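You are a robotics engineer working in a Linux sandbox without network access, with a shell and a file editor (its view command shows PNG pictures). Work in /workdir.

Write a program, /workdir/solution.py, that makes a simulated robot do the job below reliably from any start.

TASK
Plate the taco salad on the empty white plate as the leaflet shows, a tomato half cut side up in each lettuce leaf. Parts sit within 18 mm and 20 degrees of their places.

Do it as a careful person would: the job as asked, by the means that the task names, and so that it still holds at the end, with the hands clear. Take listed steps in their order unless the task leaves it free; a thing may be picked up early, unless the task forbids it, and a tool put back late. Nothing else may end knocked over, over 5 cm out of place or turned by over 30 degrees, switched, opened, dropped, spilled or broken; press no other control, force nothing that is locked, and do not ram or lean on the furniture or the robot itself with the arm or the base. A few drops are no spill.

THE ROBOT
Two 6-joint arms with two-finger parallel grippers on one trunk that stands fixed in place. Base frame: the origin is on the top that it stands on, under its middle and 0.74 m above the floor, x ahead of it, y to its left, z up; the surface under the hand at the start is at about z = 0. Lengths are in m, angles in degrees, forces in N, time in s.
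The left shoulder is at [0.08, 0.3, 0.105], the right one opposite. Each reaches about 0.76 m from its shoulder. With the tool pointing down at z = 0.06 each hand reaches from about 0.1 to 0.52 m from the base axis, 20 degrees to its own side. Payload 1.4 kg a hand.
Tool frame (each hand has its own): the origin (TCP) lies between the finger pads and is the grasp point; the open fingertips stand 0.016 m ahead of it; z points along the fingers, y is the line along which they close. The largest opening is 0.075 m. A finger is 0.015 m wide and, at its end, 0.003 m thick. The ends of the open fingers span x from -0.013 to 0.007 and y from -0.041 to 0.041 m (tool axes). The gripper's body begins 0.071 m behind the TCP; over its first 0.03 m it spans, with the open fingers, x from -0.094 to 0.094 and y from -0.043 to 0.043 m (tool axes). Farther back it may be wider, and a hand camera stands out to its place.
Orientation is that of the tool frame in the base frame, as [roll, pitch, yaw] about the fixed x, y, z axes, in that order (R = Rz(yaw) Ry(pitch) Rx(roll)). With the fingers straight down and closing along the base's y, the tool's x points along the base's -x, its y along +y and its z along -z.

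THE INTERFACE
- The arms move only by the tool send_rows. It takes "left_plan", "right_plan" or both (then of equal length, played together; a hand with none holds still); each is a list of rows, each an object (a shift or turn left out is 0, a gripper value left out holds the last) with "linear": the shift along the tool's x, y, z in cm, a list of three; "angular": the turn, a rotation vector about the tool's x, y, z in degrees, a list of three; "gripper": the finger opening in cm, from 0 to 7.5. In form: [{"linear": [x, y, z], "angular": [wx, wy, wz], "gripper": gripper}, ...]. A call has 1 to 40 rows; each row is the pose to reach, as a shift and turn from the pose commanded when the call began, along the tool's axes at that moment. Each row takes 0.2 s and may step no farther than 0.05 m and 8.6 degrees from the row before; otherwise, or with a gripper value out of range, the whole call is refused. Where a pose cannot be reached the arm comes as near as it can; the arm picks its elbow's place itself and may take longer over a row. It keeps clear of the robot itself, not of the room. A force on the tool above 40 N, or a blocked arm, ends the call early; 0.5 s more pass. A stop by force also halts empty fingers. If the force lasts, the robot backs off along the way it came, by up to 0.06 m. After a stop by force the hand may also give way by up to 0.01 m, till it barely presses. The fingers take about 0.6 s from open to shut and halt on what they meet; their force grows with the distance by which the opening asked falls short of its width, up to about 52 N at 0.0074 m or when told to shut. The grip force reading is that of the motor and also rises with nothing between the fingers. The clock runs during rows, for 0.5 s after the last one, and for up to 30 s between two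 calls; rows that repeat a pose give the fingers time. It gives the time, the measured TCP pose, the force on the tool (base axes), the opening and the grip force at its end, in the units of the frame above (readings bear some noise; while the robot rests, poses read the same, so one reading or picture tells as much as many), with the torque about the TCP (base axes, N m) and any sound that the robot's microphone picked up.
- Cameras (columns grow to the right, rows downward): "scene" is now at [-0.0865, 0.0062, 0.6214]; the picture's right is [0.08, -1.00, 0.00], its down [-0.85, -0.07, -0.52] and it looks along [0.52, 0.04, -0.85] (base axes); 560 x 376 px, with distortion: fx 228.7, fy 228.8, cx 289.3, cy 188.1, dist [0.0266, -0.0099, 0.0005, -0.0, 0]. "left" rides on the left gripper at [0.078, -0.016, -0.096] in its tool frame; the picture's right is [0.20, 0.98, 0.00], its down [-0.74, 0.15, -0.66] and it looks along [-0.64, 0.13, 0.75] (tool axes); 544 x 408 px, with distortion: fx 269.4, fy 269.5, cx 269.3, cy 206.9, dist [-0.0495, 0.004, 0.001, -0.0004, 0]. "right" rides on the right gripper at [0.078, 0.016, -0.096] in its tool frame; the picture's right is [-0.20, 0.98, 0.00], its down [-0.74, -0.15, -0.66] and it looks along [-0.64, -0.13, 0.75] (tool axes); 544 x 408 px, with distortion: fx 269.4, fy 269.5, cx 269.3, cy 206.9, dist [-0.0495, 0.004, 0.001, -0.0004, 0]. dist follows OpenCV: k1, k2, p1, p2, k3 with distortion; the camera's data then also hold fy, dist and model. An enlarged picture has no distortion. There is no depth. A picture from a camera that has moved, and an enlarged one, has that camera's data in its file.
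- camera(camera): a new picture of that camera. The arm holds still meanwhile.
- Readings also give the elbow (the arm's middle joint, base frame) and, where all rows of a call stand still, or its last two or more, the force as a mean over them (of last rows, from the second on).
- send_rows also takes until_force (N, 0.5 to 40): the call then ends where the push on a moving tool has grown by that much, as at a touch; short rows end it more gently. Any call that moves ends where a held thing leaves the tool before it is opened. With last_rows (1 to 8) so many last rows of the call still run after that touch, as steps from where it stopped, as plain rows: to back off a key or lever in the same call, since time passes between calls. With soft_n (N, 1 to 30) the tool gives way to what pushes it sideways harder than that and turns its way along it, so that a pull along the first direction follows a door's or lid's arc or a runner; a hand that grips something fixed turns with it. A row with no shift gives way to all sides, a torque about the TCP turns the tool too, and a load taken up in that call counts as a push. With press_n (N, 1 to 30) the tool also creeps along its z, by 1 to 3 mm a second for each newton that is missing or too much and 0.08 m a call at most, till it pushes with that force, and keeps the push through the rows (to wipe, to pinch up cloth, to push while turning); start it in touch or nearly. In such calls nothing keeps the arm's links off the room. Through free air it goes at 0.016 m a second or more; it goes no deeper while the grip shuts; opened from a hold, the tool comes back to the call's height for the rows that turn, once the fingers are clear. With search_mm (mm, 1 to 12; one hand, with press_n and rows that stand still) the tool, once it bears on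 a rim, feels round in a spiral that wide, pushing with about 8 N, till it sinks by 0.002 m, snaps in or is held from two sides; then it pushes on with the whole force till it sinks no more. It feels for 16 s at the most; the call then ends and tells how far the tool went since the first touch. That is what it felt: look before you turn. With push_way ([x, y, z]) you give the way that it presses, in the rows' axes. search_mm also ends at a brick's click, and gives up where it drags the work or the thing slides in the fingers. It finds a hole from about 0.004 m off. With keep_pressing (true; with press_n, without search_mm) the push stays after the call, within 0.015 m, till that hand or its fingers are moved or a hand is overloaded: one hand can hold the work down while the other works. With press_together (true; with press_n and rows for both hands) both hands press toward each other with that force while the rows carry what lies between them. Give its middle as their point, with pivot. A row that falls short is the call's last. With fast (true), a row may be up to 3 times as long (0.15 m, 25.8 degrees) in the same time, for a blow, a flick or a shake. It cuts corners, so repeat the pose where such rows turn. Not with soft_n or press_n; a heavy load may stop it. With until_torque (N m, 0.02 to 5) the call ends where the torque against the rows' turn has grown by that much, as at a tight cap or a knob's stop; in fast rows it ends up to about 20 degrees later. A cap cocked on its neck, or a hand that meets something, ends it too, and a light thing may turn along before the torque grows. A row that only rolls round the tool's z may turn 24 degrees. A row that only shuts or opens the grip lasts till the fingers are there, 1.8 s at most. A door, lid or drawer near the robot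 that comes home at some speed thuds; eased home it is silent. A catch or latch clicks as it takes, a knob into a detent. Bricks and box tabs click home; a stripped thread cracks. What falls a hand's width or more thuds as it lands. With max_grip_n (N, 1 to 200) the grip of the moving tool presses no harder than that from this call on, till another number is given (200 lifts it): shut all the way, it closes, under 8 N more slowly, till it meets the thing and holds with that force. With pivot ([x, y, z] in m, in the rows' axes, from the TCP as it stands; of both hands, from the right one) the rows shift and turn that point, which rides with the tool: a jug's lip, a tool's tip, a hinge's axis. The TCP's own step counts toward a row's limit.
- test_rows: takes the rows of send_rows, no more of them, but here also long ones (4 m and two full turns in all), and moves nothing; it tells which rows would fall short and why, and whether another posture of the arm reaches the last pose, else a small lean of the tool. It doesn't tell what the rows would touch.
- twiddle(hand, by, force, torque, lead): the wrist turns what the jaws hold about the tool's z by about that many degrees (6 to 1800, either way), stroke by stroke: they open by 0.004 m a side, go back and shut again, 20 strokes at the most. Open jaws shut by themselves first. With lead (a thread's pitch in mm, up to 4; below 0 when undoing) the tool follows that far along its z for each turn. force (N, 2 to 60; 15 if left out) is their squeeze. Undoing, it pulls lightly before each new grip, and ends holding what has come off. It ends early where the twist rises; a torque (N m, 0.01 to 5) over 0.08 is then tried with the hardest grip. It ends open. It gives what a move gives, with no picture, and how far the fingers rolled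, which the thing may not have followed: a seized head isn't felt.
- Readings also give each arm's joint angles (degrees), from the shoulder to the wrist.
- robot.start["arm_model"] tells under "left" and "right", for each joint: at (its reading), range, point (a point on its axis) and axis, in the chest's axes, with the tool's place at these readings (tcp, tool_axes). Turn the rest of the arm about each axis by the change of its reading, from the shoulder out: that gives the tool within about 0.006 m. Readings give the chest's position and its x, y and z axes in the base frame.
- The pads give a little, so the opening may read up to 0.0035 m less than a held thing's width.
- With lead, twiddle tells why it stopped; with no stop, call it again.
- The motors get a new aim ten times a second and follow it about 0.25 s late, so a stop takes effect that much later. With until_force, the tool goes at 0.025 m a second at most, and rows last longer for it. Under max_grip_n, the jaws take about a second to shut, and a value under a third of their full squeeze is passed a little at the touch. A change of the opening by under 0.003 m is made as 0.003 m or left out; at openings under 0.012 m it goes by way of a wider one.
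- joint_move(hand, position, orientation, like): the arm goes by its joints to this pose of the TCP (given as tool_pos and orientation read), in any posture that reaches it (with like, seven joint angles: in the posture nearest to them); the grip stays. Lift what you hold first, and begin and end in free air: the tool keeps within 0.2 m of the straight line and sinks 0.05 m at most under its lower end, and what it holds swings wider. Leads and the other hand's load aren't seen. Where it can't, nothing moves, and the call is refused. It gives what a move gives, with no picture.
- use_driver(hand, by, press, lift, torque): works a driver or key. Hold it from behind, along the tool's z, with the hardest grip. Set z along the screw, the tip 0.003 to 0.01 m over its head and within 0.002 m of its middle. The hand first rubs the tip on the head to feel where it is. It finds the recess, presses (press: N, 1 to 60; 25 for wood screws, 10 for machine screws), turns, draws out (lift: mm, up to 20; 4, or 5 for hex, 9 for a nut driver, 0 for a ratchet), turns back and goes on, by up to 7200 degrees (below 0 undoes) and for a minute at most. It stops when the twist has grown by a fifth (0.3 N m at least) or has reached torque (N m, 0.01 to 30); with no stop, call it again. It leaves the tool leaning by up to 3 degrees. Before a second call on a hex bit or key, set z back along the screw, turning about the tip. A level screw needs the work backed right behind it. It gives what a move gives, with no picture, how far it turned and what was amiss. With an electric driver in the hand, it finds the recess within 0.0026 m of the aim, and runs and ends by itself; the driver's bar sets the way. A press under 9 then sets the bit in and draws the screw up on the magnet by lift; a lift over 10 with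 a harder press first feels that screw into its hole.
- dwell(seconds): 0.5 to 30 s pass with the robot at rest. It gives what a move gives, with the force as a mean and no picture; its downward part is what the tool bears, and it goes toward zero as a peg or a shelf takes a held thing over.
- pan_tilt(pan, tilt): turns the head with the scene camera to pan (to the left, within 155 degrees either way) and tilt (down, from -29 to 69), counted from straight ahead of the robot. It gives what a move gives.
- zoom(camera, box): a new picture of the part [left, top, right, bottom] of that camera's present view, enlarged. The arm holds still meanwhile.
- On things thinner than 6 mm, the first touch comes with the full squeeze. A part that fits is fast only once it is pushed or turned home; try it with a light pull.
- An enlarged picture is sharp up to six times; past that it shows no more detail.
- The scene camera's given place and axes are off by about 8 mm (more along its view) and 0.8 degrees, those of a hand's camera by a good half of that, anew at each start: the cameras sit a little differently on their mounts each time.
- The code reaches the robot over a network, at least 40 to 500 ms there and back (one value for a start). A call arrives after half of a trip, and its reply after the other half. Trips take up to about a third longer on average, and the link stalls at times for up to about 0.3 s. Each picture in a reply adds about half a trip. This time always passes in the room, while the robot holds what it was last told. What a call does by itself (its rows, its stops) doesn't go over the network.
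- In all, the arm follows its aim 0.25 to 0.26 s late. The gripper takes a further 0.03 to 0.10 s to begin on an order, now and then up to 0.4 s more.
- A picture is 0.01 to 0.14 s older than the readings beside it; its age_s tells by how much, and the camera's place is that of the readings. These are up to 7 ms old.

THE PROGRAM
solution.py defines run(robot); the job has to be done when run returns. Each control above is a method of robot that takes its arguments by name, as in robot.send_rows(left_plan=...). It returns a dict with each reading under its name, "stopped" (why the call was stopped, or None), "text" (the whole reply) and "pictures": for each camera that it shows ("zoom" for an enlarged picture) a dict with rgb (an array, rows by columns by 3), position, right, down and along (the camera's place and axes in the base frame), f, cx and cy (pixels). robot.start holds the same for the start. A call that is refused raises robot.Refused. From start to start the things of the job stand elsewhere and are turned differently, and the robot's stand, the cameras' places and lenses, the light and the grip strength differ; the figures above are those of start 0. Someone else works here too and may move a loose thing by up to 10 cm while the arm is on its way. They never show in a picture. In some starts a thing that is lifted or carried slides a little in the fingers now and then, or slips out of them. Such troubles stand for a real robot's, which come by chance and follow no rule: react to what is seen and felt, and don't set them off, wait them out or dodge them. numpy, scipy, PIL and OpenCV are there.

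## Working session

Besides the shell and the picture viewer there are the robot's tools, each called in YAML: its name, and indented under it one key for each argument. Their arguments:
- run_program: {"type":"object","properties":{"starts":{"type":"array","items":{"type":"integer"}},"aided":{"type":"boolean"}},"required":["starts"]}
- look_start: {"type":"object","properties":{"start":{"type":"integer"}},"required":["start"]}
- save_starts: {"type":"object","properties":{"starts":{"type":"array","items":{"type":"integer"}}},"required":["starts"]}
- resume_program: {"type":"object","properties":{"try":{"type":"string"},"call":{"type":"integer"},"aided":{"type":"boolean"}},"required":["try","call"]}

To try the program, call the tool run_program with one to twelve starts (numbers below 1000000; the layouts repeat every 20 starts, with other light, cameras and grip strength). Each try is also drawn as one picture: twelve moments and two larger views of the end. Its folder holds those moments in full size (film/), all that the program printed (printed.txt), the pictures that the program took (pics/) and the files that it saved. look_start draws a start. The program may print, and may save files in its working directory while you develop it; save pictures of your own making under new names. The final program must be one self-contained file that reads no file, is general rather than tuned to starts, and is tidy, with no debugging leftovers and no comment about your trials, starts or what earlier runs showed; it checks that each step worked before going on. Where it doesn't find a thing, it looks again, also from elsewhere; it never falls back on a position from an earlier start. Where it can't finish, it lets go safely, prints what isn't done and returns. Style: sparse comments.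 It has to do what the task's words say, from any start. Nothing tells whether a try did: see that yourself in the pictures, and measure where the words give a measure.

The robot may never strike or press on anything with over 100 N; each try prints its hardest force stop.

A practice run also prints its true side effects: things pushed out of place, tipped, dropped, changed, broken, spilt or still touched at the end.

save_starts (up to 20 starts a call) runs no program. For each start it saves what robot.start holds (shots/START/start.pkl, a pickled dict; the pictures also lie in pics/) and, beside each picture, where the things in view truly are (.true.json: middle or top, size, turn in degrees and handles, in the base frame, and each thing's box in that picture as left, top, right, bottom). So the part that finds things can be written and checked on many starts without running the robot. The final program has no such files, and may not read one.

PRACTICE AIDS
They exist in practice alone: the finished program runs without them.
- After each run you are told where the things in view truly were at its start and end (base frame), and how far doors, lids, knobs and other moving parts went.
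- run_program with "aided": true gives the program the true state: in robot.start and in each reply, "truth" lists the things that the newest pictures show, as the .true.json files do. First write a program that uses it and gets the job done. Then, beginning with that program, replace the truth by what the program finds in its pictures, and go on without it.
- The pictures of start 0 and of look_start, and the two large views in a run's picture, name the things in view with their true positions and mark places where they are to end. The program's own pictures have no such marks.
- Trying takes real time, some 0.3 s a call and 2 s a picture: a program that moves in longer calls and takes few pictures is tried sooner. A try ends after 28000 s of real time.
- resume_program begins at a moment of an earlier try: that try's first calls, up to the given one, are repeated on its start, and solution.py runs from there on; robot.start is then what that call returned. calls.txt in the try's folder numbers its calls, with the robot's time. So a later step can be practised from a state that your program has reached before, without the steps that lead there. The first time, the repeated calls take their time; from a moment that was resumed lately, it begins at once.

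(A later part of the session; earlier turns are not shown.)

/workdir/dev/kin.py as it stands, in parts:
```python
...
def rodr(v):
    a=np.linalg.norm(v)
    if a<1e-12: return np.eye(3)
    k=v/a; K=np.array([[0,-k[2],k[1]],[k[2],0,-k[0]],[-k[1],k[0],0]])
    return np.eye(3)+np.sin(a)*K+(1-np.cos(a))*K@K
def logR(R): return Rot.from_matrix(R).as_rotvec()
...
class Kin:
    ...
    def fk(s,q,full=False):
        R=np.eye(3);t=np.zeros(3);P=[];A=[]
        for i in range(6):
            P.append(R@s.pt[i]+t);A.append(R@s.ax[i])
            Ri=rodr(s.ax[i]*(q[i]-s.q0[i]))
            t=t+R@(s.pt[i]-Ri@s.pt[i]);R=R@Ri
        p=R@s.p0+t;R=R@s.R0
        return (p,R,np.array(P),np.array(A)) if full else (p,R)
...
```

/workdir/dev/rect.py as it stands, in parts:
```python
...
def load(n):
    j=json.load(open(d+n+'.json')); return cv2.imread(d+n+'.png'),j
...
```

run_program:
  starts: [0,3,6]
  aided: true

```text
start 0: the program ran to its end; ended at 85 s after 69 calls; force stops 0; side effects: none; picture: runs/005_start0/film.png
truly, at the start (base frame, m): serving plate middle [0.356, -0.005, 0.012], turned -93.0 degrees; filled tortilla bowl middle [0.444, 0.346, 0.034], turned -146.0 degrees; salsa pot middle [0.308, 0.285, 0.022], turned 76.0 degrees; sour cream pot middle [0.167, 0.245, 0.015], turned -65.0 degrees; lettuce leaf middle [0.235, -0.225, 0.018], turned 86.0 degrees; vine tomato half middle [0.488, -0.391, 0.011], turned 99.0 degrees; lettuce leaf middle [0.3, -0.225, 0.018], turned -93.0 degrees; vine tomato half middle [0.413, -0.346, 0.015], turned 135.0 degrees; lettuce leaf middle [0.433, -0.24, 0.018], turned -96.0 degrees; vine tomato half middle [0.273, -0.417, 0.011], turned 110.0 degrees; lime wedge middle [0.311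, -0.355, 0.019], turned -90.0 degrees; lime wedge middle [0.256, -0.355, 0.019], turned -84.0 degrees; prep board middle [0.352, 0.29, 0.004], turned -96.0 degrees; prep board middle [0.35, -0.295, 0.004], turned -90.0 degrees; checked tea towel middle [0.367, 0.535, 0.024], its own corners [[0.404, 0.484, 0.001], [0.246, 0.552, 0.001], [0.293, 0.468, 0.001], [0.553, 0.599, 0.001]], 17% lying open; plating leaflet middle [0.625, 0.0, 0.133], turned -90.0 degrees
truly, at the end (base frame, m): serving plate middle [0.356, -0.005, 0.012], turned -93.0 degrees; filled tortilla bowl middle [0.444, 0.346, 0.034], turned -146.0 degrees; salsa pot middle [0.308, 0.285, 0.022], turned 76.0 degrees; sour cream pot middle [0.167, 0.245, 0.015], turned -65.0 degrees; lettuce leaf middle [0.235, -0.225, 0.018], turned 86.0 degrees; vine tomato half middle [0.488, -0.391, 0.011], turned 99.0 degrees; lettuce leaf middle [0.3, -0.225, 0.018], turned -93.0 degrees; vine tomato half middle [0.413, -0.346, 0.015], turned 135.0 degrees; lettuce leaf middle [0.433, -0.24, 0.018], turned -96.0 degrees; vine tomato half middle [0.273, -0.417, 0.011], turned 110.0 degrees; lime wedge middle [0.311, -0.355, 0.019], turned -90.0 degrees; lime wedge middle [0.256, -0.355, 0.019], turned -84.0 degrees; checked tea towel middle [0.367, 0.535, 0.024], its own corners [[0.404, 0.484, 0.001], [0.246, 0.552, 0.001], [0.293, 0.468, 0.001], [0.553, 0.599, 0.001]], 17% lying open; prep board middle [0.352, 0.29, 0.004], turned -96.0 degrees; prep board middle [0.35, -0.295, 0.004], turned -90.0 degrees

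start 3: the program ran to its end; ended at 51 s after 69 calls; force stops 0; side effects: none; picture: runs/005_start3/film.png
truly, at the start (base frame, m): serving plate middle [0.344, 0.111, 0.012], turned -89.0 degrees; filled tortilla bowl middle [0.438, 0.355, 0.034], turned -172.0 degrees; salsa pot middle [0.314, 0.37, 0.022], turned -120.0 degrees; sour cream pot middle [0.212, 0.329, 0.02], turned 1.0 degrees; lettuce leaf middle [0.249, -0.151, 0.018], turned -84.0 degrees; vine tomato half middle [0.469, -0.242, 0.015], turned -73.0 degrees; lettuce leaf middle [0.35, -0.14, 0.018], turned -91.0 degrees; vine tomato half middle [0.262, -0.287, 0.015], turned 65.0 degrees; lettuce leaf middle [0.435, -0.107, 0.018], turned -112.0 degrees; vine tomato half middle [0.374, -0.309, 0.015], turned -13.0 degrees; lime wedge middle [0.311, -0.255, 0.019], turned -90.0 degrees; lime wedge middle [0.176, -0.094, 0.012], turned 147.0 degrees; prep board middle [0.35, 0.375, 0.004], turned -90.0 degrees; prep board middle [0.35, -0.195, 0.004], turned -90.0 degrees; plating leaflet middle [0.62, 0.096, 0.133], turned -91.0 degrees; checked tea towel middle [0.367, 0.635, 0.024], its own corners [[0.404, 0.584, 0.001], [0.246, 0.652, 0.001], [0.293, 0.568, 0.001], [0.553, 0.699, 0.001]], 17% lying open
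truly, at the end (base frame, m): serving plate middle [0.344, 0.111, 0.012], turned -89.0 degrees; filled tortilla bowl middle [0.438, 0.355, 0.034], turned -172.0 degrees; salsa pot middle [0.314, 0.37, 0.022], turned -120.0 degrees; sour cream pot middle [0.212, 0.329, 0.02], turned 1.0 degrees; lettuce leaf middle [0.249, -0.151, 0.018], turned -84.0 degrees; vine tomato half middle [0.469, -0.242, 0.015], turned -73.0 degrees; lettuce leaf middle [0.35, -0.14, 0.018], turned -91.0 degrees; vine tomato half middle [0.262, -0.287, 0.015], turned 65.0 degrees; lettuce leaf middle [0.435, -0.107, 0.018], turned -112.0 degrees; vine tomato half middle [0.374, -0.309, 0.015], turned -13.0 degrees; lime wedge middle [0.311, -0.255, 0.019], turned -90.0 degrees; lime wedge middle [0.176, -0.094, 0.012], turned 147.0 degrees; checked tea towel middle [0.367, 0.635, 0.024], its own corners [[0.404, 0.584, 0.001], [0.246, 0.652, 0.001], [0.293, 0.568, 0.001], [0.553, 0.699, 0.001]], 17% lying open; prep board middle [0.35, 0.375, 0.004], turned -90.0 degrees

start 6: the program ran to its end; ended at 55 s after 69 calls; force stops 0; side effects: none; picture: runs/005_start6/film.png
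truly, at the start (base frame, m): serving plate middle [0.36, 0.15, 0.012], turned -90.0 degrees; filled tortilla bowl middle [0.431, 0.492, 0.034], turned 15.0 degrees; salsa pot middle [0.187, 0.357, 0.015], turned -104.0 degrees; sour cream pot middle [0.165, 0.431, 0.015], turned -22.0 degrees; lettuce leaf middle [0.225, -0.055, 0.018], turned 177.0 degrees; vine tomato half middle [0.358, -0.248, 0.015], turned 103.0 degrees; lettuce leaf middle [0.27, -0.129, 0.018], turned -17.0 degrees; vine tomato half middle [0.477, -0.241, 0.015], turned 153.0 degrees; lettuce leaf middle [0.438, -0.052, 0.018], turned -150.0 degrees; vine tomato half middle [0.459, -0.169, 0.015], turned -116.0 degrees; lime wedge middle [0.311, -0.205, 0.019], turned -90.0 degrees; lime wedge middle [0.256, -0.205, 0.019], turned -84.0 degrees; prep board middle [0.372, 0.444, 0.004], turned -86.0 degrees; prep board middle [0.35, -0.145, 0.004], turned -90.0 degrees; plating leaflet middle [0.623, 0.144, 0.133], turned -90.0 degrees; checked tea towel middle [0.367, 0.685, 0.024], its own corners [[0.404, 0.634, 0.001], [0.246, 0.702, 0.001], [0.293, 0.618, 0.001], [0.553, 0.749, 0.001]], 17% lying open
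truly, at the end (base frame, m): serving plate middle [0.36, 0.15, 0.012], turned -90.0 degrees; filled tortilla bowl middle [0.431, 0.492, 0.034], turned 15.0 degrees; salsa pot middle [0.187, 0.357, 0.015], turned -104.0 degrees; sour cream pot middle [0.165, 0.431, 0.015], turned -22.0 degrees; lettuce leaf middle [0.225, -0.055, 0.018], turned 177.0 degrees; vine tomato half middle [0.358, -0.248, 0.015], turned 103.0 degrees; lettuce leaf middle [0.27, -0.129, 0.018], turned -17.0 degrees; vine tomato half middle [0.477, -0.241, 0.015], turned 153.0 degrees; lettuce leaf middle [0.438, -0.052, 0.018], turned -150.0 degrees; vine tomato half middle [0.459, -0.169, 0.015], turned -116.0 degrees; lime wedge middle [0.311, -0.205, 0.019], turned -90.0 degrees; lime wedge middle [0.256, -0.205, 0.019], turned -84.0 degrees; checked tea towel middle [0.367, 0.685, 0.024], its own corners [[0.404, 0.634, 0.001], [0.246, 0.702, 0.001], [0.293, 0.618, 0.001], [0.553, 0.749, 0.001]], 17% lying open; prep board middle [0.372, 0.444, 0.004], turned -86.0 degrees
```

```bash
cd /workdir/runs; ls 005_start0; cat 005_start*/printed.txt; python3 - <<'E'
import cv2,numpy as np,pickle
st,rec=pickle.load(open('005_start3/rec.pkl','rb'))
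ims=[r[2]['pictures'][r[0]]['rgb'][...,::-1] for r in rec]
ims=[cv2.resize(i,(440,330),interpolation=cv2.INTER_AREA) for i in ims]
sel=[0,1,2,3,4,5,17,18,19]
cv2.imwrite('/tmp/a.png',np.vstack([np.hstack([ims[k] for k in sel[i*3:i*3+3]]) for i in range(3)]))
print(rec[1][2]['truth'][:2], rec[1][2].keys())
E
```

```text
calls.txt
film
film.png
pics
printed.txt
rec.pkl
solution.py
[{'name': 'serving plate', 'centre': [0.344, 0.111, 0.012], 'size': [0.292, 0.292, 0.024], 'yaw': -89.0, 'tilt': 0, 'foot_top_z': [0.0, 0.024]}, {'name': 'filled tortilla bowl', 'centre': [0.438, 0.355, 0.034], 'size': [0.118, 0.118, 0.054], 'yaw': -172.0, 'tilt': 0, 'foot_top_z': [0.007, 0.061]}] dict_keys(['stopped', 'text', 'taken', 'truth', 'pictures'])
```

View /tmp/a.png

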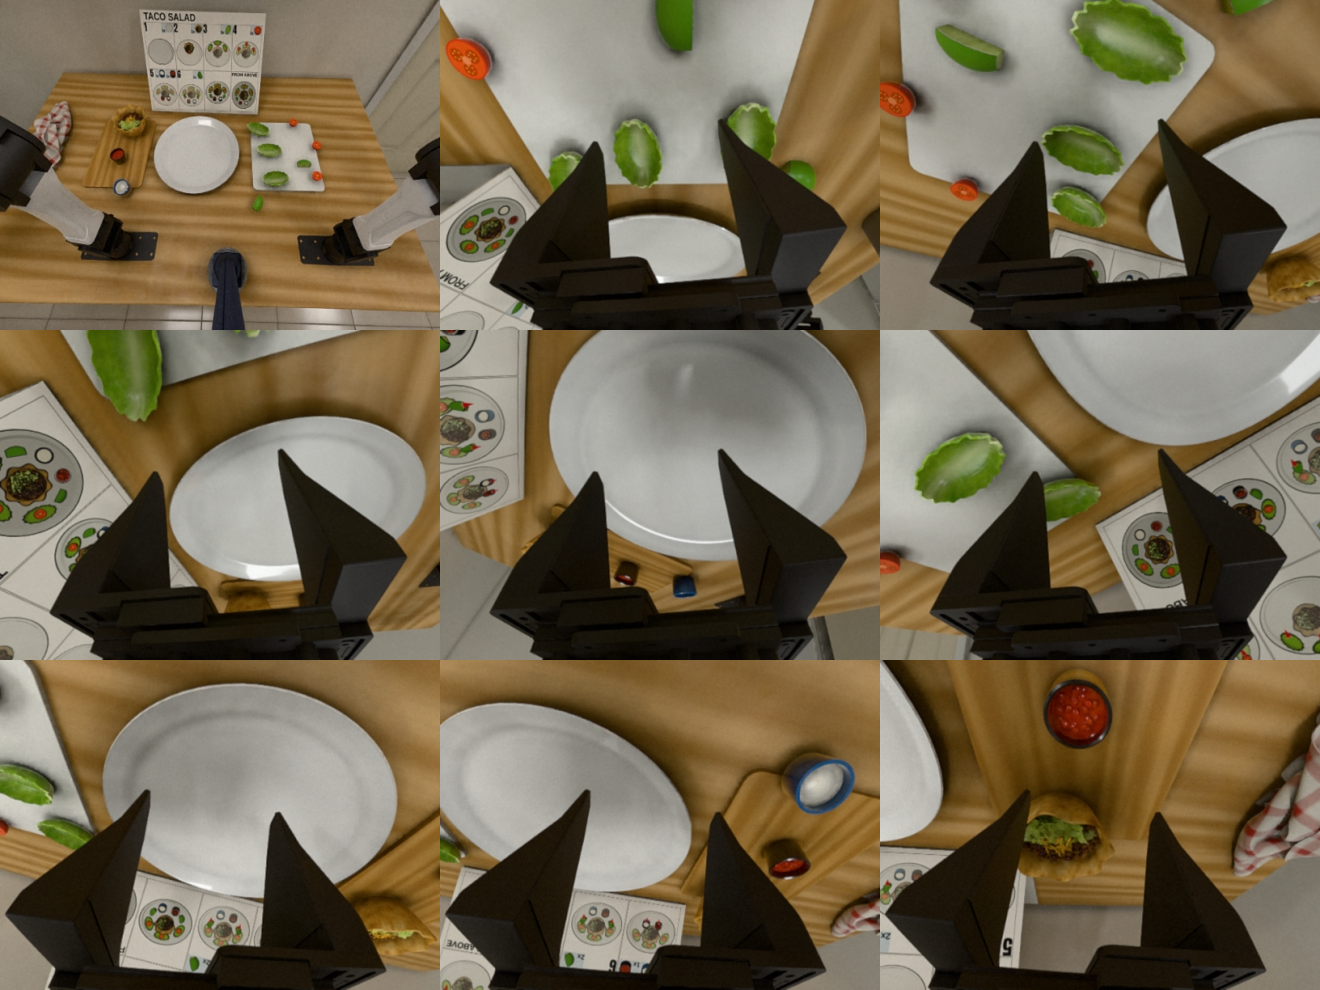

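```bash
cd /workdir/dev; cat > camfit.py <<'E'
import cv2,numpy as np,pickle,sys
from scipy.optimize import least_squares
from scipy.ndimage import map_coordinates
from kin import *
def Rof(o): return Rot.from_euler('xyz',o,degrees=True).as_matrix()
class Cam:
    def __init__(s,p):
        s.C=np.array(p['position'],float); s.R=Rot.from_matrix(np.array([p['right'],p['down'],p['along']]).T).as_matrix()
        s.f=np.array([p['f'],p.get('fy',p['f'])]); s.c=np.array([p['cx'],p['cy']]); s.d=np.array(p.get('dist',np.zeros(5)),float); s.rgb=p['rgb']
    def proj(s,P,C=None,R=None):
        C=s.C if C is None else C; R=s.R if R is None else R
        Q=(P-C)@R; z=np.maximum(Q[...,2],1e-3); x=Q[...,0]/z;y=Q[...,1]/z; r2=np.minimum(x*x+y*y,4); k1,k2,p1,p2,k3=s.d
        k=1+k1*r2+k2*r2*r2
        return np.stack([x*k+2*p1*x*y+p2*(r2+2*x*x),y*k+p1*(r2+2*y*y)+2*p2*x*y],-1)*s.f+s.c
def outlines(T):
    P=[];N=[]
    for t in T:
        c=np.array(t['centre'])
        if t['name']=='serving plate':
            a=np.linspace(0,2*np.pi,160,endpoint=False); n=np.stack([np.cos(a),np.sin(a),0*a],1)
            P.append(c*[1,1,0]+[0,0,0.0225]+0.146*n);N.append(n)
        if t['name']=='prep board' and t['size'][0]>0.2:
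            Rz=rodr(np.array([0,0,np.radians(t['yaw'])]))
            for ax,sg in [(0,1),(0,-1),(1,1),(1,-1)]:
                n=np.zeros(3);n[ax]=sg; e=np.zeros(3);e[1-ax]=1
                u=np.linspace(-1,1,40)[:,None]*(t['size'][1-ax]/2-0.015)
                P.append(c*[1,1,0]+[0,0,0.0065]+(n*t['size'][ax]/2+u*e)@Rz.T);N.append(np.tile(Rz@n,(40,1)))
    return np.vstack(P),np.vstack(N)
def fit(cam,T,tcp,x0=None):
    P,N=outlines(T)
    im=cv2.GaussianBlur(cam.rgb.astype(np.float32),(0,0),0.8)
    F=(im[...,0]-im[...,2])/(im[...,0]+im[...,2]+10)
    bad=(im.max(2)<45)|((im[...,1]>im[...,0]*1.08))|(im[...,0]>im[...,1]*2.1)
    bad=cv2.dilate(bad.astype(np.uint8),np.ones((5,5)))
    def pose(x):
        D=rodr(x[3:]); return tcp+x[:3]+D@(cam.C-tcp),D@cam.R
    x=np.zeros(6) if x0 is None else x0.copy()
    H,W=F.shape
    for Rg in [45,35,25,15,8,4,3]:
        uv=cam.proj(P,*pose(x)); Tn=np.cross([0,0,1],N)
        t=cam.proj(P+Tn*1e-3,*pose(x))-uv; n=np.stack([t[:,1],-t[:,0]],1); n/=np.linalg.norm(n,axis=1)[:,None]+1e-9
        n*=np.sign(((cam.proj(P+N*1e-3,*pose(x))-uv)*n).sum(1))[:,None]
        ss=np.arange(-Rg-2,Rg+2.01,0.5)
        S=uv[:,None]+ss[None,:,None]*n[:,None]
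        v=map_coordinates(F,[S[...,1],S[...,0]],order=1,cval=np.nan); b=map_coordinates(bad,[S[...,1],S[...,0]],order=0,cval=1)
        v[b>0]=np.nan
        g=np.nan_to_num(v[:,6:]-v[:,:-6],nan=-1); k=g.argmax(1); ok=g.max(1)>0.15
        ok&=((P-pose(x)[0])@pose(x)[1])[:,2]>0.04
        tg=uv+ss[k+3][:,None]*n
        def f(x): return np.r_[((cam.proj(P[ok],*pose(x))-tg[ok])*n[ok]).sum(1),x[:3]/0.02,x[3:]/0.15]
        r=least_squares(f,x,loss='cauchy',f_scale=max(Rg/5,0.7),x_scale=[.01]*3+[.05]*3); x=r.x
    cov=np.linalg.inv(r.jac.T@r.jac)
    return x,ok.sum(),np.median(np.abs(r.fun)),np.sqrt(np.diag(cov)),pose(x)
if __name__=='__main__':
  out={}
  for run in sys.argv[1:]:
    st,rec=pickle.load(open(f'../runs/{run}/rec.pkl','rb'))
    T=rec[0][2]['truth']
    print(run)
    for i,(side,m,r) in enumerate(rec):
        cam=Cam(r['pictures'][side])
        tcp=np.array(m[side+'_tool_pos']) if m else np.array([0.35,0,0])
        x,n,res,sd,ps=fit(cam,T,tcp)
        out[run,i]=(x,n,res,sd,ps)
        if n>60 and res<0.6 and run==sys.argv[1]: print(i,side[0],np.round(m[side+'_joint angles'],0)[J].astype(int) if m else '',(x[:3]*1e3).round(1),np.degrees(x[3:]).round(1),n,res.round(2),(sd[:3].max()*1e3).round(1))
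  pickle.dump(out,open('camfit.pkl','wb'))
E
python3 camfit.py 005_start3 005_start0 005_start6
```

```text
005_start3
0 s  [ -8.2  -1.2 -19.9] [-0.9  1.7  2.6] 160 0.01 18.4
3 r [ 42  37  63  76  90 -45] [-0.7  7.5  3.9] [ 0.   0.1 -0.6] 130 0.06 14.8
4 r [ 52  38  61  67  91 -77] [-6.3  5.4  2. ] [0.2 0.4 0.3] 105 0.02 7.3
7 r [39 17 90 61 89 54] [ 1.9  2.2 12.9] [-0.5  2.1 -0.7] 63 0.04 14.9
8 r [ 33  21  87  69  90 -47] [-0.   9.2  6. ] [-0.   0.  -0.5] 95 0.09 17.5
9 r [ 55 -17 123  67  91 -53] [2.  5.3 7.6] [-0.1  0.5  0.4] 66 0.05 17.1
10 r [ 67  28  75  63  91 -48] [-3.5  2.4  2.6] [-0.6  0.6  1.1] 77 0.12 11.4
11 r [58 13 94 65 90 12] [3.4 3.8 5.4] [-0.5  1.   0. ] 77 0.04 12.4
12 r [ 67 -12 119  60  92 -47] [0.4 2.1 5.9] [-0.3  0.7  0.7] 82 0.04 14.3
13 r [46 46 44 78 89 46] [ 5.4 -4.   1.9] [ 0.9  0.9 -0.4] 78 0.05 7.2
15 r [ 47  33  65  70  90 -20] [1.2 5.3 4.2] [-0.2  0.6 -0.7] 98 0.03 12.9
16 r [ 57  13  98  66  90 -77] [-0.9  2.6  3.9] [0.1 0.4 1. ] 85 0.02 14.7
17 l [ 42   1 111  58  89  39] [ 1.5  1.7 -4.5] [-1.1 -1.2  0.4] 107 0.01 11.2
18 l [ 26 -16 125  65  90  23] [ 3.6  0.7 -3.6] [-0.1 -1.6  1.3] 84 0.01 12.7
20 l [ 46  10 101  64  90 -32] [-0.7 -3.9 -4.4] [-0.5 -1.5 -0.7] 67 0.05 8.7
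23 l [ 35 -28 133  68  92 -49] [ 5.3 -2.3 -1.1] [-0.1 -1.6  1. ] 74 0.02 12.8
24 l [20 28 74 76 90  4] [ 4.8  0.2 -7.2] [-0.7 -1.4  0.8] 64 0.08 9.7
26 l [ 32  17  92  59  91 -41] [ 0.1 -3.9 -2.5] [-0.5 -1.9  0.5] 68 0.06 6.3
28 l [ 32 -17 123  60  92 -42] [ 4.7 -3.  -0.9] [-0.2 -1.5  0.7] 112 0.02 11.4
29 l [ 20  20  85  69  90 -18] [ 5.2 -0.5 -6.1] [-0.2 -1.5  1.5] 62 0.06 11.8
30 l [34 16 93 67 90 74] [-0.9  1.8 -4.9] [-0.9 -1.7  0.2] 102 0.02 5.9
005_start0
005_start6
```

```bash
cd /workdir/dev; python3 - <<'E'
import pickle
st,rec=pickle.load(open('../runs/005_start3/rec.pkl','rb'))
print([(t['name'],t.get('size')) for t in rec[0][2]['truth']])
print([(t['name']) for t in st['truth']])
print(rec[0][2]['text'])
E
```

```text
[('serving plate', [0.292, 0.292, 0.024]), ('filled tortilla bowl', [0.118, 0.118, 0.054]), ('salsa pot', [0.045, 0.045, 0.03]), ('sour cream pot', [0.045, 0.045, 0.03]), ('lettuce leaf', [0.085, 0.046, 0.021]), ('vine tomato half', [0.031, 0.031, 0.016]), ('lettuce leaf', [0.085, 0.046, 0.021]), ('vine tomato half', [0.031, 0.031, 0.016]), ('lettuce leaf', [0.085, 0.046, 0.021]), ('vine tomato half', [0.031, 0.031, 0.016]), ('lime wedge', [0.042, 0.024, 0.024]), ('lime wedge', [0.042, 0.024, 0.024]), ('checked tea towel', None), ('prep board', [0.19, 0.26, 0.007])]
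['serving plate', 'filled tortilla bowl', 'salsa pot', 'sour cream pot', 'lettuce leaf', 'vine tomato half', 'lettuce leaf', 'vine tomato half', 'lettuce leaf', 'vine tomato half', 'lime wedge', 'lime wedge', 'prep board', 'prep board', 'plating leaflet', 'checked tea towel']
taken
```

```bash
cd /workdir/dev; sed -i "s/T=rec\[0\]\[2\]\['truth'\]/T=st['truth']/; s/if n>60 and res<0.6 and run==sys.argv\[1\]/if sd[:3].max()<0.004 and res<0.6/" camfit.py; python3 camfit.py 005_start3 005_start0 005_start6
```

```text
005_start3
0 s  [-15.1  -1.8 -17.9] [-0.8  2.2 -0.1] 286 0.12 1.0
1 r [ 29   2 111  63  90 -68] [-1.6  4.6  3.4] [ 1.   0.4 -1. ] 79 0.07 1.5
2 r [33 11 99 70 90 -7] [3.1 3.4 3. ] [ 0.7  0.1 -1.2] 124 0.04 0.3
3 r [ 42  37  63  76  90 -45] [-3.3  6.5  4. ] [ 0.   0.1 -1.6] 157 0.08 0.4
5 r [33 24 84 59 89 53] [ 8.5 -2.3  8.9] [ 0.9  4.1 -0.7] 97 0.42 1.1
6 r [ 20   9 100  58  89  36] [ 1.9 -2.9  5.2] [ 1.3  0.2 -0.8] 72 0.08 1.3
7 r [39 17 90 61 89 54] [ 6.3 -1.5  8. ] [ 0.9  2.6 -0.5] 124 0.46 0.6
8 r [ 33  21  87  69  90 -47] [-0.6  5.8  1.8] [ 0.8  0.2 -0.8] 155 0.09 0.9
9 r [ 55 -17 123  67  91 -53] [-4.4  4.8  0.8] [ 1.2  0.4 -0.9] 120 0.23 1.5
11 r [58 13 94 65 90 12] [1.8 3.9 6.8] [-0.3  1.5 -0.9] 115 0.47 0.7
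12 r [ 67 -12 119  60  92 -47] [-6.1  1.9 12.1] [-0.9  1.  -1.1] 122 0.45 1.5
13 r [46 46 44 78 89 46] [2.5 4.1 6.4] [-1.4  1.5 -2.7] 119 0.1 2.1
14 r [ 43 -10 121  64  90  18] [5.3 2.5 3.8] [ 0.5  0.7 -0.7] 150 0.08 0.4
15 r [ 47  33  65  70  90 -20] [-0.7  5.   4.1] [-0.2  0.6 -1.7] 103 0.04 0.5
16 r [ 57  13  98  66  90 -77] [-4.   3.5  7.2] [-0.6  0.2 -0.3] 105 0.39 0.8
17 l [ 42   1 111  58  89  39] [ 2.3  0.5 -1.6] [-1.6 -0.4  1.2] 154 0.47 0.6
18 l [ 26 -16 125  65  90  23] [12.4 10.2 -4. ] [-0.2 -1.6 -3.4] 93 0.21 2.6
20 l [ 46  10 101  64  90 -32] [-0.1 -7.2 -4.6] [-0.5 -1.6  2.2] 130 0.24 0.9
23 l [ 35 -28 133  68  92 -49] [ 1.6 -6.  -2.1] [-0.4 -1.7  2.7] 147 0.06 0.6
24 l [20 28 74 76 90  4] [  6.3   3.6 -10.7] [-2.  -1.9  0. ] 71 0.04 3.5
26 l [ 32  17  92  59  91 -41] [12.9 -6.7 -7.7] [-0.8  0.7  1.8] 109 0.46 2.6
28 l [ 32 -17 123  60  92 -42] [ 2.2 -4.6 -1.1] [-0.5 -1.4  2.3] 151 0.1 0.7
30 l [34 16 93 67 90 74] [-1.   1.8 -4.9] [-0.9 -1.8  0.2] 109 0.03 0.5
005_start0
0 s  [  4.2 -21.9  -1.1] [-0.3  0.8 -0.8] 290 0.04 1.5
1 r [  6  -2 115  63  91 -68] [-9.5 -2.4 -8.6] [-1.3 -2.5 -1.6] 131 0.54 0.7
2 r [  8   2 109  68  90  -7] [-0.4 -7.1  0.7] [-0.6  1.9 -0.3] 84 0.03 0.9
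3 r [ 28  22  85  68  90 -44] [ 1.9 -8.4  1.8] [-2.1  1.6 -0.6] 160 0.07 0.5
4 r [45 28 76 72 90 46] [ -0.1 -10.2  -1.4] [-2.   0.8 -0.2] 134 0.11 0.6
6 r [ 17  11 100  55  89  52] [-6.8 -5.  -2.3] [-0.7  1.5  0.1] 124 0.36 1.3
7 r [ 53  28  75  69  91 -43] [ 7.9 -9.9 -1. ] [-2.7  1.  -0.6] 92 0.02 3.9
8 r [ -2   3 106  58  89  36] [-6.2 -0.5 -3.5] [-0.6  1.7 -0.1] 83 0.08 0.8
9 r [ 22   2 108  59  88  53] [-2.6 -6.7 -1.4] [-0.9  2.  -0.2] 134 0.45 0.9
10 r [ 15  13  97  66  90 -46] [ 1.6 -6.6  0.5] [-1.1  2.  -0.3] 142 0.46 0.5
11 r [ 23 -30 130  73  92 -49] [ 5.3 -8.6  2.5] [-1.5  2.3 -0.3] 132 0.05 1.1
14 r [ 42  -8 115  64  90  11] [  3.3 -11.8  -0.1] [-1.9  1.2  0.1] 159 0.46 0.6
15 r [ 50 -32 131  68  93 -42] [  9.1 -11.5   1.4] [-2.2  1.3 -0.2] 120 0.47 1.5
16 r [35 23 82 63 89 44] [-0.9 -9.  -3.3] [-1.7  1.6 -0.2] 121 0.08 1.3
17 l [ 22 -23 130  68  90 -16] [-7.2  1.4  2.7] [ 2.1  2.2 -0.1] 77 0.29 2.9
18 l [ 48  33  69  74  90 -79] [ 6.  13.1 -2.4] [ 3.   1.2 -1.6] 154 0.06 0.6
19 l [ 55  27  76  67  90 -18] [ 2.2 13.1 -4.1] [ 3.6  0.7 -1.2] 135 0.06 0.7
22 l [55 22 86 63 89 40] [-0.1  7.6 -2.9] [ 3.7  0.9 -1.1] 153 0.29 0.4
23 l [ 50   1 109  63  90  24] [-5.2  0.5 -0.9] [3.3 1.2 1.7] 98 0.09 1.5
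25 l [ 59  29  75  71  90 -33] [ 7.7 15.   1.5] [ 3.7  1.8 -1.6] 115 0.12 1.6
28 l [ 60 -12 123  62  91 -53] [ 8.3 14.3  0.6] [ 3.5  0.9 -1.1] 68 0.03 1.6
29 l [35 45 47 85 90  4] [  7.1  11.7 -12.4] [-0.3  1.3 -4.3] 116 0.13 3.3
31 l [ 45  32  70  66  91 -42] [ 0.2 13.2 -3.9] [ 3.2  1.1 -1.3] 132 0.03 1.9
005_start6
0 s  [ 6.8  1.4 -2.8] [-0.9  0.7 -0.4] 266 0.04 0.8
1 r [ 36   5 108  63  90 -69] [  3.2 -12.8   5.1] [-0.8  3.5 -0.8] 109 0.07 1.0
2 r [39 16 93 70 90 -8] [-0.3 -8.1  7.2] [-1.3  2.6 -1.2] 144 0.46 0.4
3 r [ 46  45  49  82  90 -46] [ -0.1 -12.4   6. ] [-2.3  2.2 -1.6] 149 0.46 1.0
4 r [ 55  48  43  75  91 -78] [  4.6 -12.6  -0.2] [-2.6  2.1  0.4] 128 0.01 0.5
5 r [37 30 75 62 89 53] [-0.5 -7.1  7.1] [-0.6  4.2 -0.7] 88 0.41 1.4
6 r [26 13 95 60 89 36] [-5.5 -5.5  4. ] [-0.1  2.3 -0.6] 82 0.03 0.9
7 r [44 23 81 64 89 55] [-0.8 -6.9  5. ] [-1.3  3.1 -0.6] 113 0.47 0.6
8 r [ 38  26  80  71  90 -47] [-12.3  -3.8   4.5] [-3.5 -1.1 -2.8] 95 0.15 0.9
9 r [ 61 -11 119  66  91 -55] [  3.4 -13.9   2. ] [-1.8  1.9 -0.8] 118 0.4 1.6
11 r [61 21 84 68 90 12] [  2.1 -13.3   6.9] [-2.4  2.6 -0.8] 114 0.07 0.7
12 r [ 70  -4 113  59  92 -48] [  6.5 -20.7  13.2] [-3.8  2.2 -0.8] 99 0.33 2.7
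13 r [ 50  -4 116  63  90  18] [  0.6 -10.1   5.6] [-1.7  2.2 -0.5] 185 0.46 0.6
14 r [ 50  42  51  76  90 -20] [ -1.3 -12.5   2.6] [-2.2  2.3 -1.4] 137 0.08 0.6
15 r [ 61  19  90  67  90 -78] [  8.5 -14.3   7.4] [-3.4  1.6 -0.1] 114 0.39 0.9
16 r [ 69  29  74  70  90 -26] [  5.1 -15.1   5.4] [-3.3  1.7 -0.7] 113 0.05 0.6
18 l [ 40   5 107  63  90 -32] [-0.3  7.   2.7] [ 0.9 -1.8  1.7] 98 0.1 1.1
21 l [ 21 -30 134  69  92 -48] [-1.8  6.7  6.4] [ 1.1 -1.3  2.4] 87 0.11 1.9
24 l [ 27  13  96  58  91 -41] [9.2 3.5 1.3] [1.5 1.  1.9] 94 0.48 2.8
26 l [ 23 -20 125  61  92 -42] [-2.5  7.3  4.5] [ 0.8 -1.2  2.1] 94 0.03 0.7
28 l [ 29  11 100  66  89  73] [-6.  -0.6  1.1] [ 1.2 -1.3  0.2] 118 0.02 0.4
32 l [ 22  -2 113  66  90 -55] [-0.3  8.1  4.2] [ 1.1 -1.5  1.5] 132 0.06 0.5
```

```bash
cd /workdir/dev; cat > jfit.py <<'E'
import pickle,numpy as np
from camfit import *
out=pickle.load(open('camfit.pkl','rb'))
np.set_printoptions(linewidth=200,suppress=True,precision=1)
for run in ['005_start3','005_start0','005_start6']:
    st,rec=pickle.load(open(f'../runs/{run}/rec.pkl','rb'))
    for side in ['right','left']:
        K=Kin(st,side); D=[]
        for i,(s,m,r) in enumerate(rec):
            if s!=side: continue
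            x,n,res,sd,ps=out[run,i]
            if sd[:3].max()>0.0016 or res>0.6: continue
            cam=Cam(r['pictures'][s]); q=np.radians(m[s+'_joint angles'])[J]
            D.append((q,np.array(m[s+'_tool_pos']),Rof(m[s+'_orientation']),cam.C,cam.R,ps))
        def f(x,pr=True):
            o=[]
            for q,p,R,C,Rc,(Ct,Rt) in D:
                p0,R0=K.fk(q);p1,R1=K.fk(q+x[:6]); Dm=R1@R0.T
                C1=p+(p1-p0)+Dm@(C-p+R@x[6:9]); Rc1=Dm@Rc@rodr(x[9:12])
                # compare at a point near the fingertips
                a=Rc.T@(p-C)
                o+=[(C1+Rc1@a-Ct-Rt@a)*1e3,np.degrees(logR(Rc1@Rt.T))*3]
            if not pr: return np.array(o).reshape(-1,6)/[1,1,1,3,3,3]
            return np.r_[np.concatenate(o),x[:6]/0.03,x[6:9]/0.003,x[9:]/0.008]
        r=least_squares(f,np.zeros(12),loss='soft_l1',x_scale=0.01)
        print(run,side,len(D),np.degrees(r.x[:6]),r.x[6:9]*1e3,np.degrees(r.x[9:]),'med abs',np.median(np.abs(f(r.x,False)),0))
        if side=='right' and run!='005_start0': print(f(r.x,False))
        e=[np.linalg.norm(K.fk(d[0])[0]-d[1])*1e3 for d in D]
    print('fk err',np.max(e))
E
python3 jfit.py
```

```text
005_start3 right 13 [-0.5 -0.4 -0.3  0.5 -1.   0.6] [-6.8  0.7 -1.6] [ 0.5 -0.2 -0.2] med abs [1.5 0.7 1.6 0.4 0.3 0.2]
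[[-1.2  1.2 -0.1 -0.5 -0.2  0. ]
 [-0.1  1.   1.1 -0.3  0.7  0.2]
 [ 2.1 -1.9  0.7  0.3  0.3  0.6]
 [-3.3 -0.  -2.8  0.  -3.1 -0. ]
 [ 2.9  1.7  0.5 -0.3  0.6  0. ]
 [-1.1 -0.1 -2.2 -0.  -1.4 -0.2]
 [-0.1 -0.4  2.3 -0.4  0.1 -0.2]
 [-0.1  0.2  2.2 -0.9  0.1 -0.1]
 [ 0.9  0.  -1.6  0.5 -0.4 -0. ]
 [ 1.5  2.3 -8.6  1.1 -0.4  0.1]
 [-1.7  1.   0.4 -0.1  0.3 -0.2]
 [ 1.6 -0.7  1.5  0.5  0.1  0.8]
 [-1.6 -0.7 -3.6  1.   0.1 -0.7]]
005_start3 left 5 [ 1.  -1.5  2.1 -2.2  0.8  2.7] [-5.5  3.4 -0.8] [ 0.4  0.2 -0.1] med abs [0.3 0.5 2.4 0.1 0.2 0.6]
fk err 0.573487541165142
005_start0 right 12 [-0.3  0.8 -1.1  2.   0.7 -0.2] [ 0.2 -4.2  0.9] [0.4 0.  0.2] med abs [1.7 1.6 0.7 0.2 0.2 0.1]
005_start0 left 6 [-0.8  2.1 -2.3  3.2  1.  -2. ] [ 5.4 -1.8 -0.2] [ 0.2 -0.1  0.1] med abs [1.9 1.2 1.5 0.2 0.1 0.2]
fk err 0.44529731589239185
005_start6 right 13 [-1.1  1.2 -2.7  3.9 -0.3 -0.2] [ 1.6 -0.7 -1.9] [0.8 0.2 0.2] med abs [1.4 1.4 1.2 0.1 0.4 0.3]
[[-3.1  3.8  1.4 -1.1 -1.2 -0.1]
 [-1.8 -0.5  0.4 -0.1  0.3  0.3]
 [ 0.1 -1.4 -2.4  0.1  0.2  0.7]
 [-0.3 -1.4  1.  -0.  -0.7 -1.4]
 [-1.3 -1.  -3.9 -0.1 -1.6  0. ]
 [ 1.8 -1.   1.2 -0.1  0.6 -0.1]
 [-0.4 -0.6 -1.   0.4 -0.6 -0.1]
 [11.7 -7.2  1.   1.6  3.7  1.8]
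 [-0.9  4.  -1.4  0.1 -0.4  0.1]
 [-2.3  3.5  3.  -0.   0.4 -0.4]
 [ 1.4 -1.1 -0.1  0.1  0.1  0.6]
 [-3.5  5.3 -2.2  0.7 -0.4 -0.8]
 [-0.7  4.6 -0.5  0.4 -0.2 -0.2]]
005_start6 left 4 [ 0.7 -0.9  0.5 -0.1  1.8  1.9] [ 4.9  2.1 -0.8] [-0.1  0.3 -0.1] med abs [0.3 0.4 0.9 0.1 0.1 0.2]
fk err 0.45410090554268245
```

```bash
cd /workdir/dev; cat > crops.py <<'E'
import pickle,numpy as np,sys
from camfit import *
out=pickle.load(open('camfit.pkl','rb'))
def crops(name,half,n,size=220):
    L=[]
    for run in ['005_start3','005_start0','005_start6']:
        st,rec=pickle.load(open(f'../runs/{run}/rec.pkl','rb'))
        for i,(s,m,r) in enumerate(rec):
            if s=='scene': continue
            cam=Cam(r['pictures'][s]); C,R=out[run,i][4]
            for t in st['truth']:
                if t['name']!=name: continue
                c=np.array(t['centre']); d=np.linalg.norm(c-C)
                if (c-C)@R[:,2]<0.05: continue
                uv=cam.proj(c,C,R); h=int(half/((c-C)@R[:,2])*270)
                u,v=uv.astype(int)
                if u-h<0 or v-h<0 or u+h>544 or v+h>408: continue
                cr=cam.rgb[v-h:v+h,u-h:u+h]
                if (cr.max(2)<35).mean()>0.12: continue
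                L.append((d,cv2.resize(cr[...,::-1],(size,size),interpolation=cv2.INTER_CUBIC)))
    L.sort(key=lambda a:a[0]); L=[l[1] for l in L]
    L=[L[int(k)] for k in np.linspace(0,len(L)*0.8,n)]
    return np.hstack(L)
cv2.imwrite('/tmp/a.png',np.vstack([crops('filled tortilla bowl',0.07,6),crops('lettuce leaf',0.05,6),crops('lime wedge',0.03,6),crops('vine tomato half',0.025,6),np.hstack([crops('salsa pot',0.035,3),crops('sour cream pot',0.035,3)])]))
E
python3 crops.py
```

```text
(no output)
```

View /tmp/a.png

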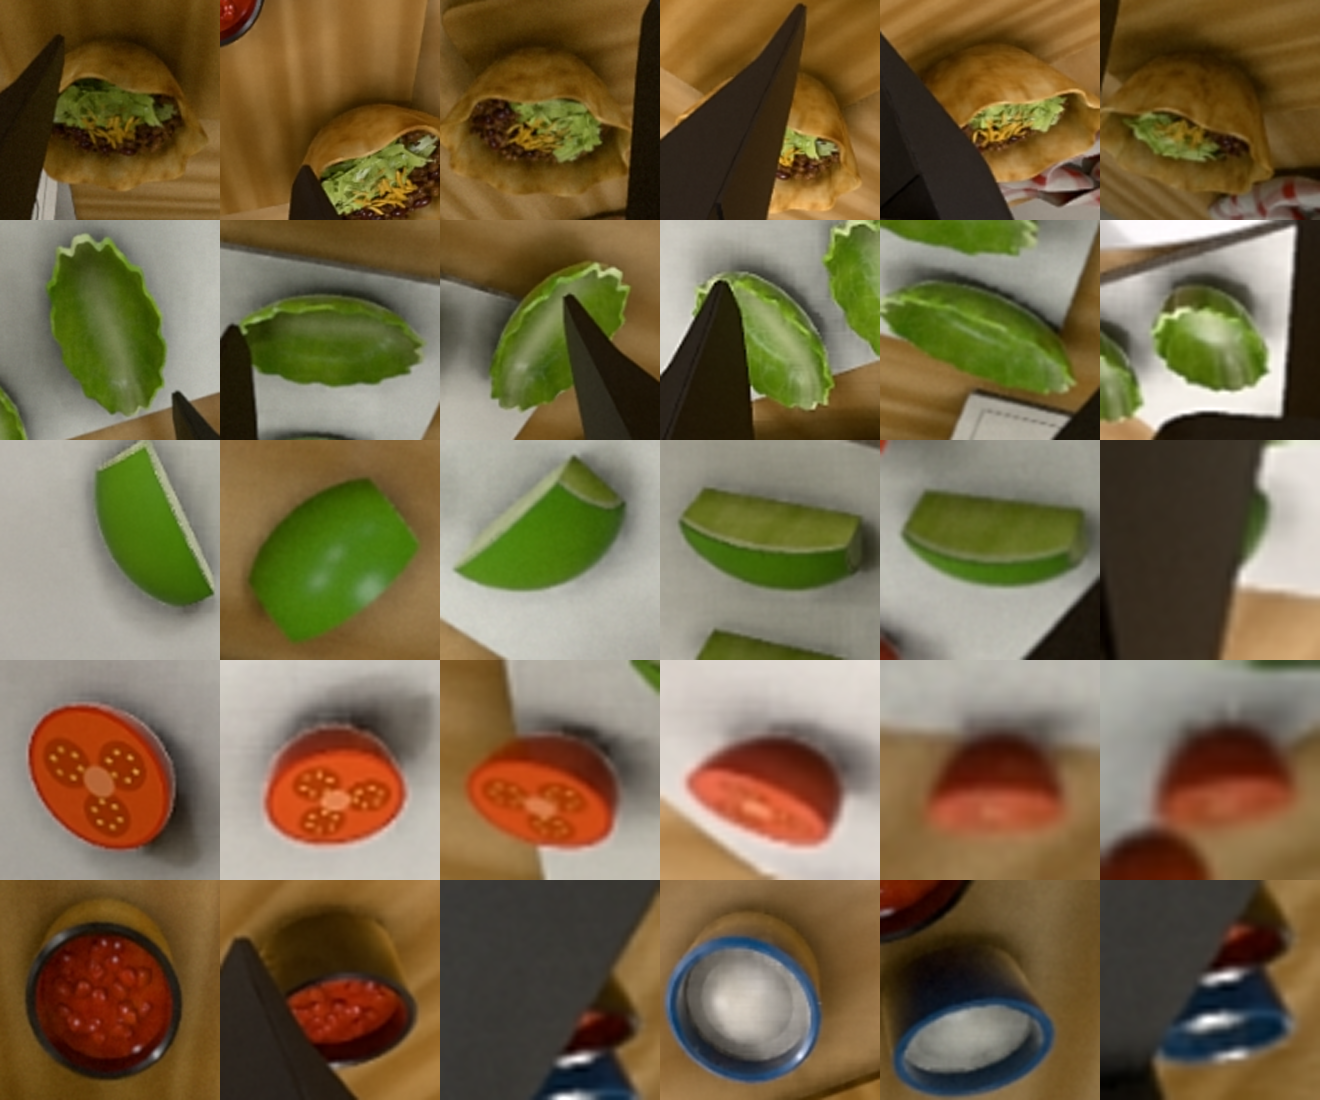

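```bash
cd /workdir/dev; cat > tips.py <<'E'
import pickle,numpy as np,cv2
from camfit import *
np.set_printoptions(linewidth=200,suppress=True,precision=1)
res={}
for s in range(20):
    st=pickle.load(open(f'../shots/{s}/start.pkl','rb'))
    for side in ['left','right']:
        cam=Cam(st['pictures'][side]); p=np.array(st[side+'_tool_pos']);R=Rof(st[side+'_orientation'])
        Ct=R.T@(cam.C-p); Rt=R.T@cam.R
        if s<6: print(s,side,Ct*1e3,(Rt[:,2]*100),cam.f,cam.c,cam.rgb.shape,st[side+'_gripper_width'],st['pictures']['scene']['position']*1e3,st['pictures']['scene']['f'])
        m=(cv2.GaussianBlur(cam.rgb,(0,0),0.7).max(2)<55).astype(np.uint8)
        m=cv2.morphologyEx(m,cv2.MORPH_OPEN,np.ones((3,3)))
        n,l,stt,_=cv2.connectedComponentsWithStats(m); m=l==(1+stt[1:,4].argmax())
        v,u=np.nonzero(m)
        for sg in (-1,1):
            g=cam.proj(np.array([0,sg*0.039,0.016]),Ct,Rt)
            k=np.abs(u-g[0])<25; vt=v[k].min(); k&=v<=vt+2
            uv=np.array([u[k].mean(),vt-0.5])
            xy=cv2.undistortPoints(uv[None,None],np.array([[cam.f[0],0,cam.c[0]],[0,cam.f[1],cam.c[1]],[0,0,1]]),cam.d)[0,0]
            d=Rt@np.r_[xy,1]; P=Ct+d*(0.016-Ct[2])/d[2]
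            res.setdefault((side,sg),[]).append(P*1e3)
for k,v in res.items(): print(k,np.median(v,0),np.std(v,0))
for side in ['left','right']: print((np.array(res[side,1])-np.array(res[side,-1]))[:,1], (np.array(res[side,1])-np.array(res[side,-1]))[:,0])
E
python3 tips.py
```

```text
0 left [ 79.5 -15.6 -97.2] [-64.3  13.2  75.5] [269.4 269.5] [269.3 206.9] (408, 544, 3) 0.075 [-86.5   6.2 621.4] 228.7
0 right [ 78.6  16.5 -96. ] [-64.3 -13.4  75.4] [269.4 269.5] [269.3 206.9] (408, 544, 3) 0.075 [-86.5   6.2 621.4] 228.7
1 left [ 78.6 -17.6 -97.5] [-64.1  13.4  75.6] [269.4 269.5] [269.3 206.9] (408, 544, 3) 0.075 [-87.4  -1.9 620.1] 234.6
1 right [ 78.3  16.  -96.5] [-64.1 -13.4  75.5] [269.4 269.5] [269.3 206.9] (408, 544, 3) 0.075 [-87.4  -1.9 620.1] 234.6
2 left [ 77.6 -17.2 -97.1] [-64.4  13.4  75.4] [269.4 269.5] [269.3 206.9] (408, 544, 3) 0.0749 [-96.1   1.6 612.5] 217.8
2 right [ 78.3  16.3 -96. ] [-64.3 -13.3  75.4] [269.4 269.5] [269.3 206.9] (408, 544, 3) 0.0749 [-96.1   1.6 612.5] 217.8
3 left [ 77.3 -16.  -97.5] [-64.3  13.4  75.4] [269.4 269.5] [269.3 206.9] (408, 544, 3) 0.0751 [-83.5   1.  624.2] 269.8
3 right [ 79.   16.  -95.5] [-64.4 -13.3  75.4] [269.4 269.5] [269.3 206.9] (408, 544, 3) 0.0751 [-83.5   1.  624.2] 269.8
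4 left [ 77.1 -16.3 -97.4] [-64.2  13.1  75.5] [269.4 269.5] [269.3 206.9] (408, 544, 3) 0.0749 [-86.7   6.  621.1] 261.9
4 right [ 77.9  16.2 -96. ] [-64.2 -13.4  75.5] [269.4 269.5] [269.3 206.9] (408, 544, 3) 0.0749 [-86.7   6.  621.1] 261.9
5 left [ 79.  -17.  -96.9] [-64.3  13.3  75.4] [269.4 269.5] [269.3 206.9] (408, 544, 3) 0.0749 [-91.5  12.3 617.3] 263.9
5 right [ 78.1  16.1 -96.2] [-64.3 -13.3  75.4] [269.4 269.5] [269.3 206.9] (408, 544, 3) 0.0749 [-91.5  12.3 617.3] 263.9
('left', -1) [  2.9 -39.2  16. ] [3.  3.3 0. ]
('left', 1) [ 3.7 41.3 16. ] [4.9 3.5 0. ]
('right', -1) [  5.5 -40.4  16. ] [3.5 2.7 0. ]
('right', 1) [ 5.1 39.2 16. ] [3.5 2.3 0. ]
[79.5 83.3 80.  84.3 80.5 75.9 78.6 82.1 82.5 78.8 80.4 76.7 78.3 86.4 81.4 78.  78.6 77.  76.5 83. ] [-0.3 -0.   0.2 -0.1  0.4  9.7  0.2  0.1  0.9 11.2 -0.7 -0.6  1.   7.2 -0.5  3.6  0.3 -1.   0.2  0.8]
[79.7 83.5 81.3 76.8 78.2 75.4 75.1 78.1 83.2 78.5 77.  76.8 83.  75.5 79.9 78.5 81.2 79.  82.5 80.1] [ 0.8 -0.6  1.1  0.1 -0.3 -0.3 -0.9  0.2  0.   0.6  0.3  0.1  0.4  0.4  0.2 -0.4  0.7 -0.6  0.3  0.5]
```

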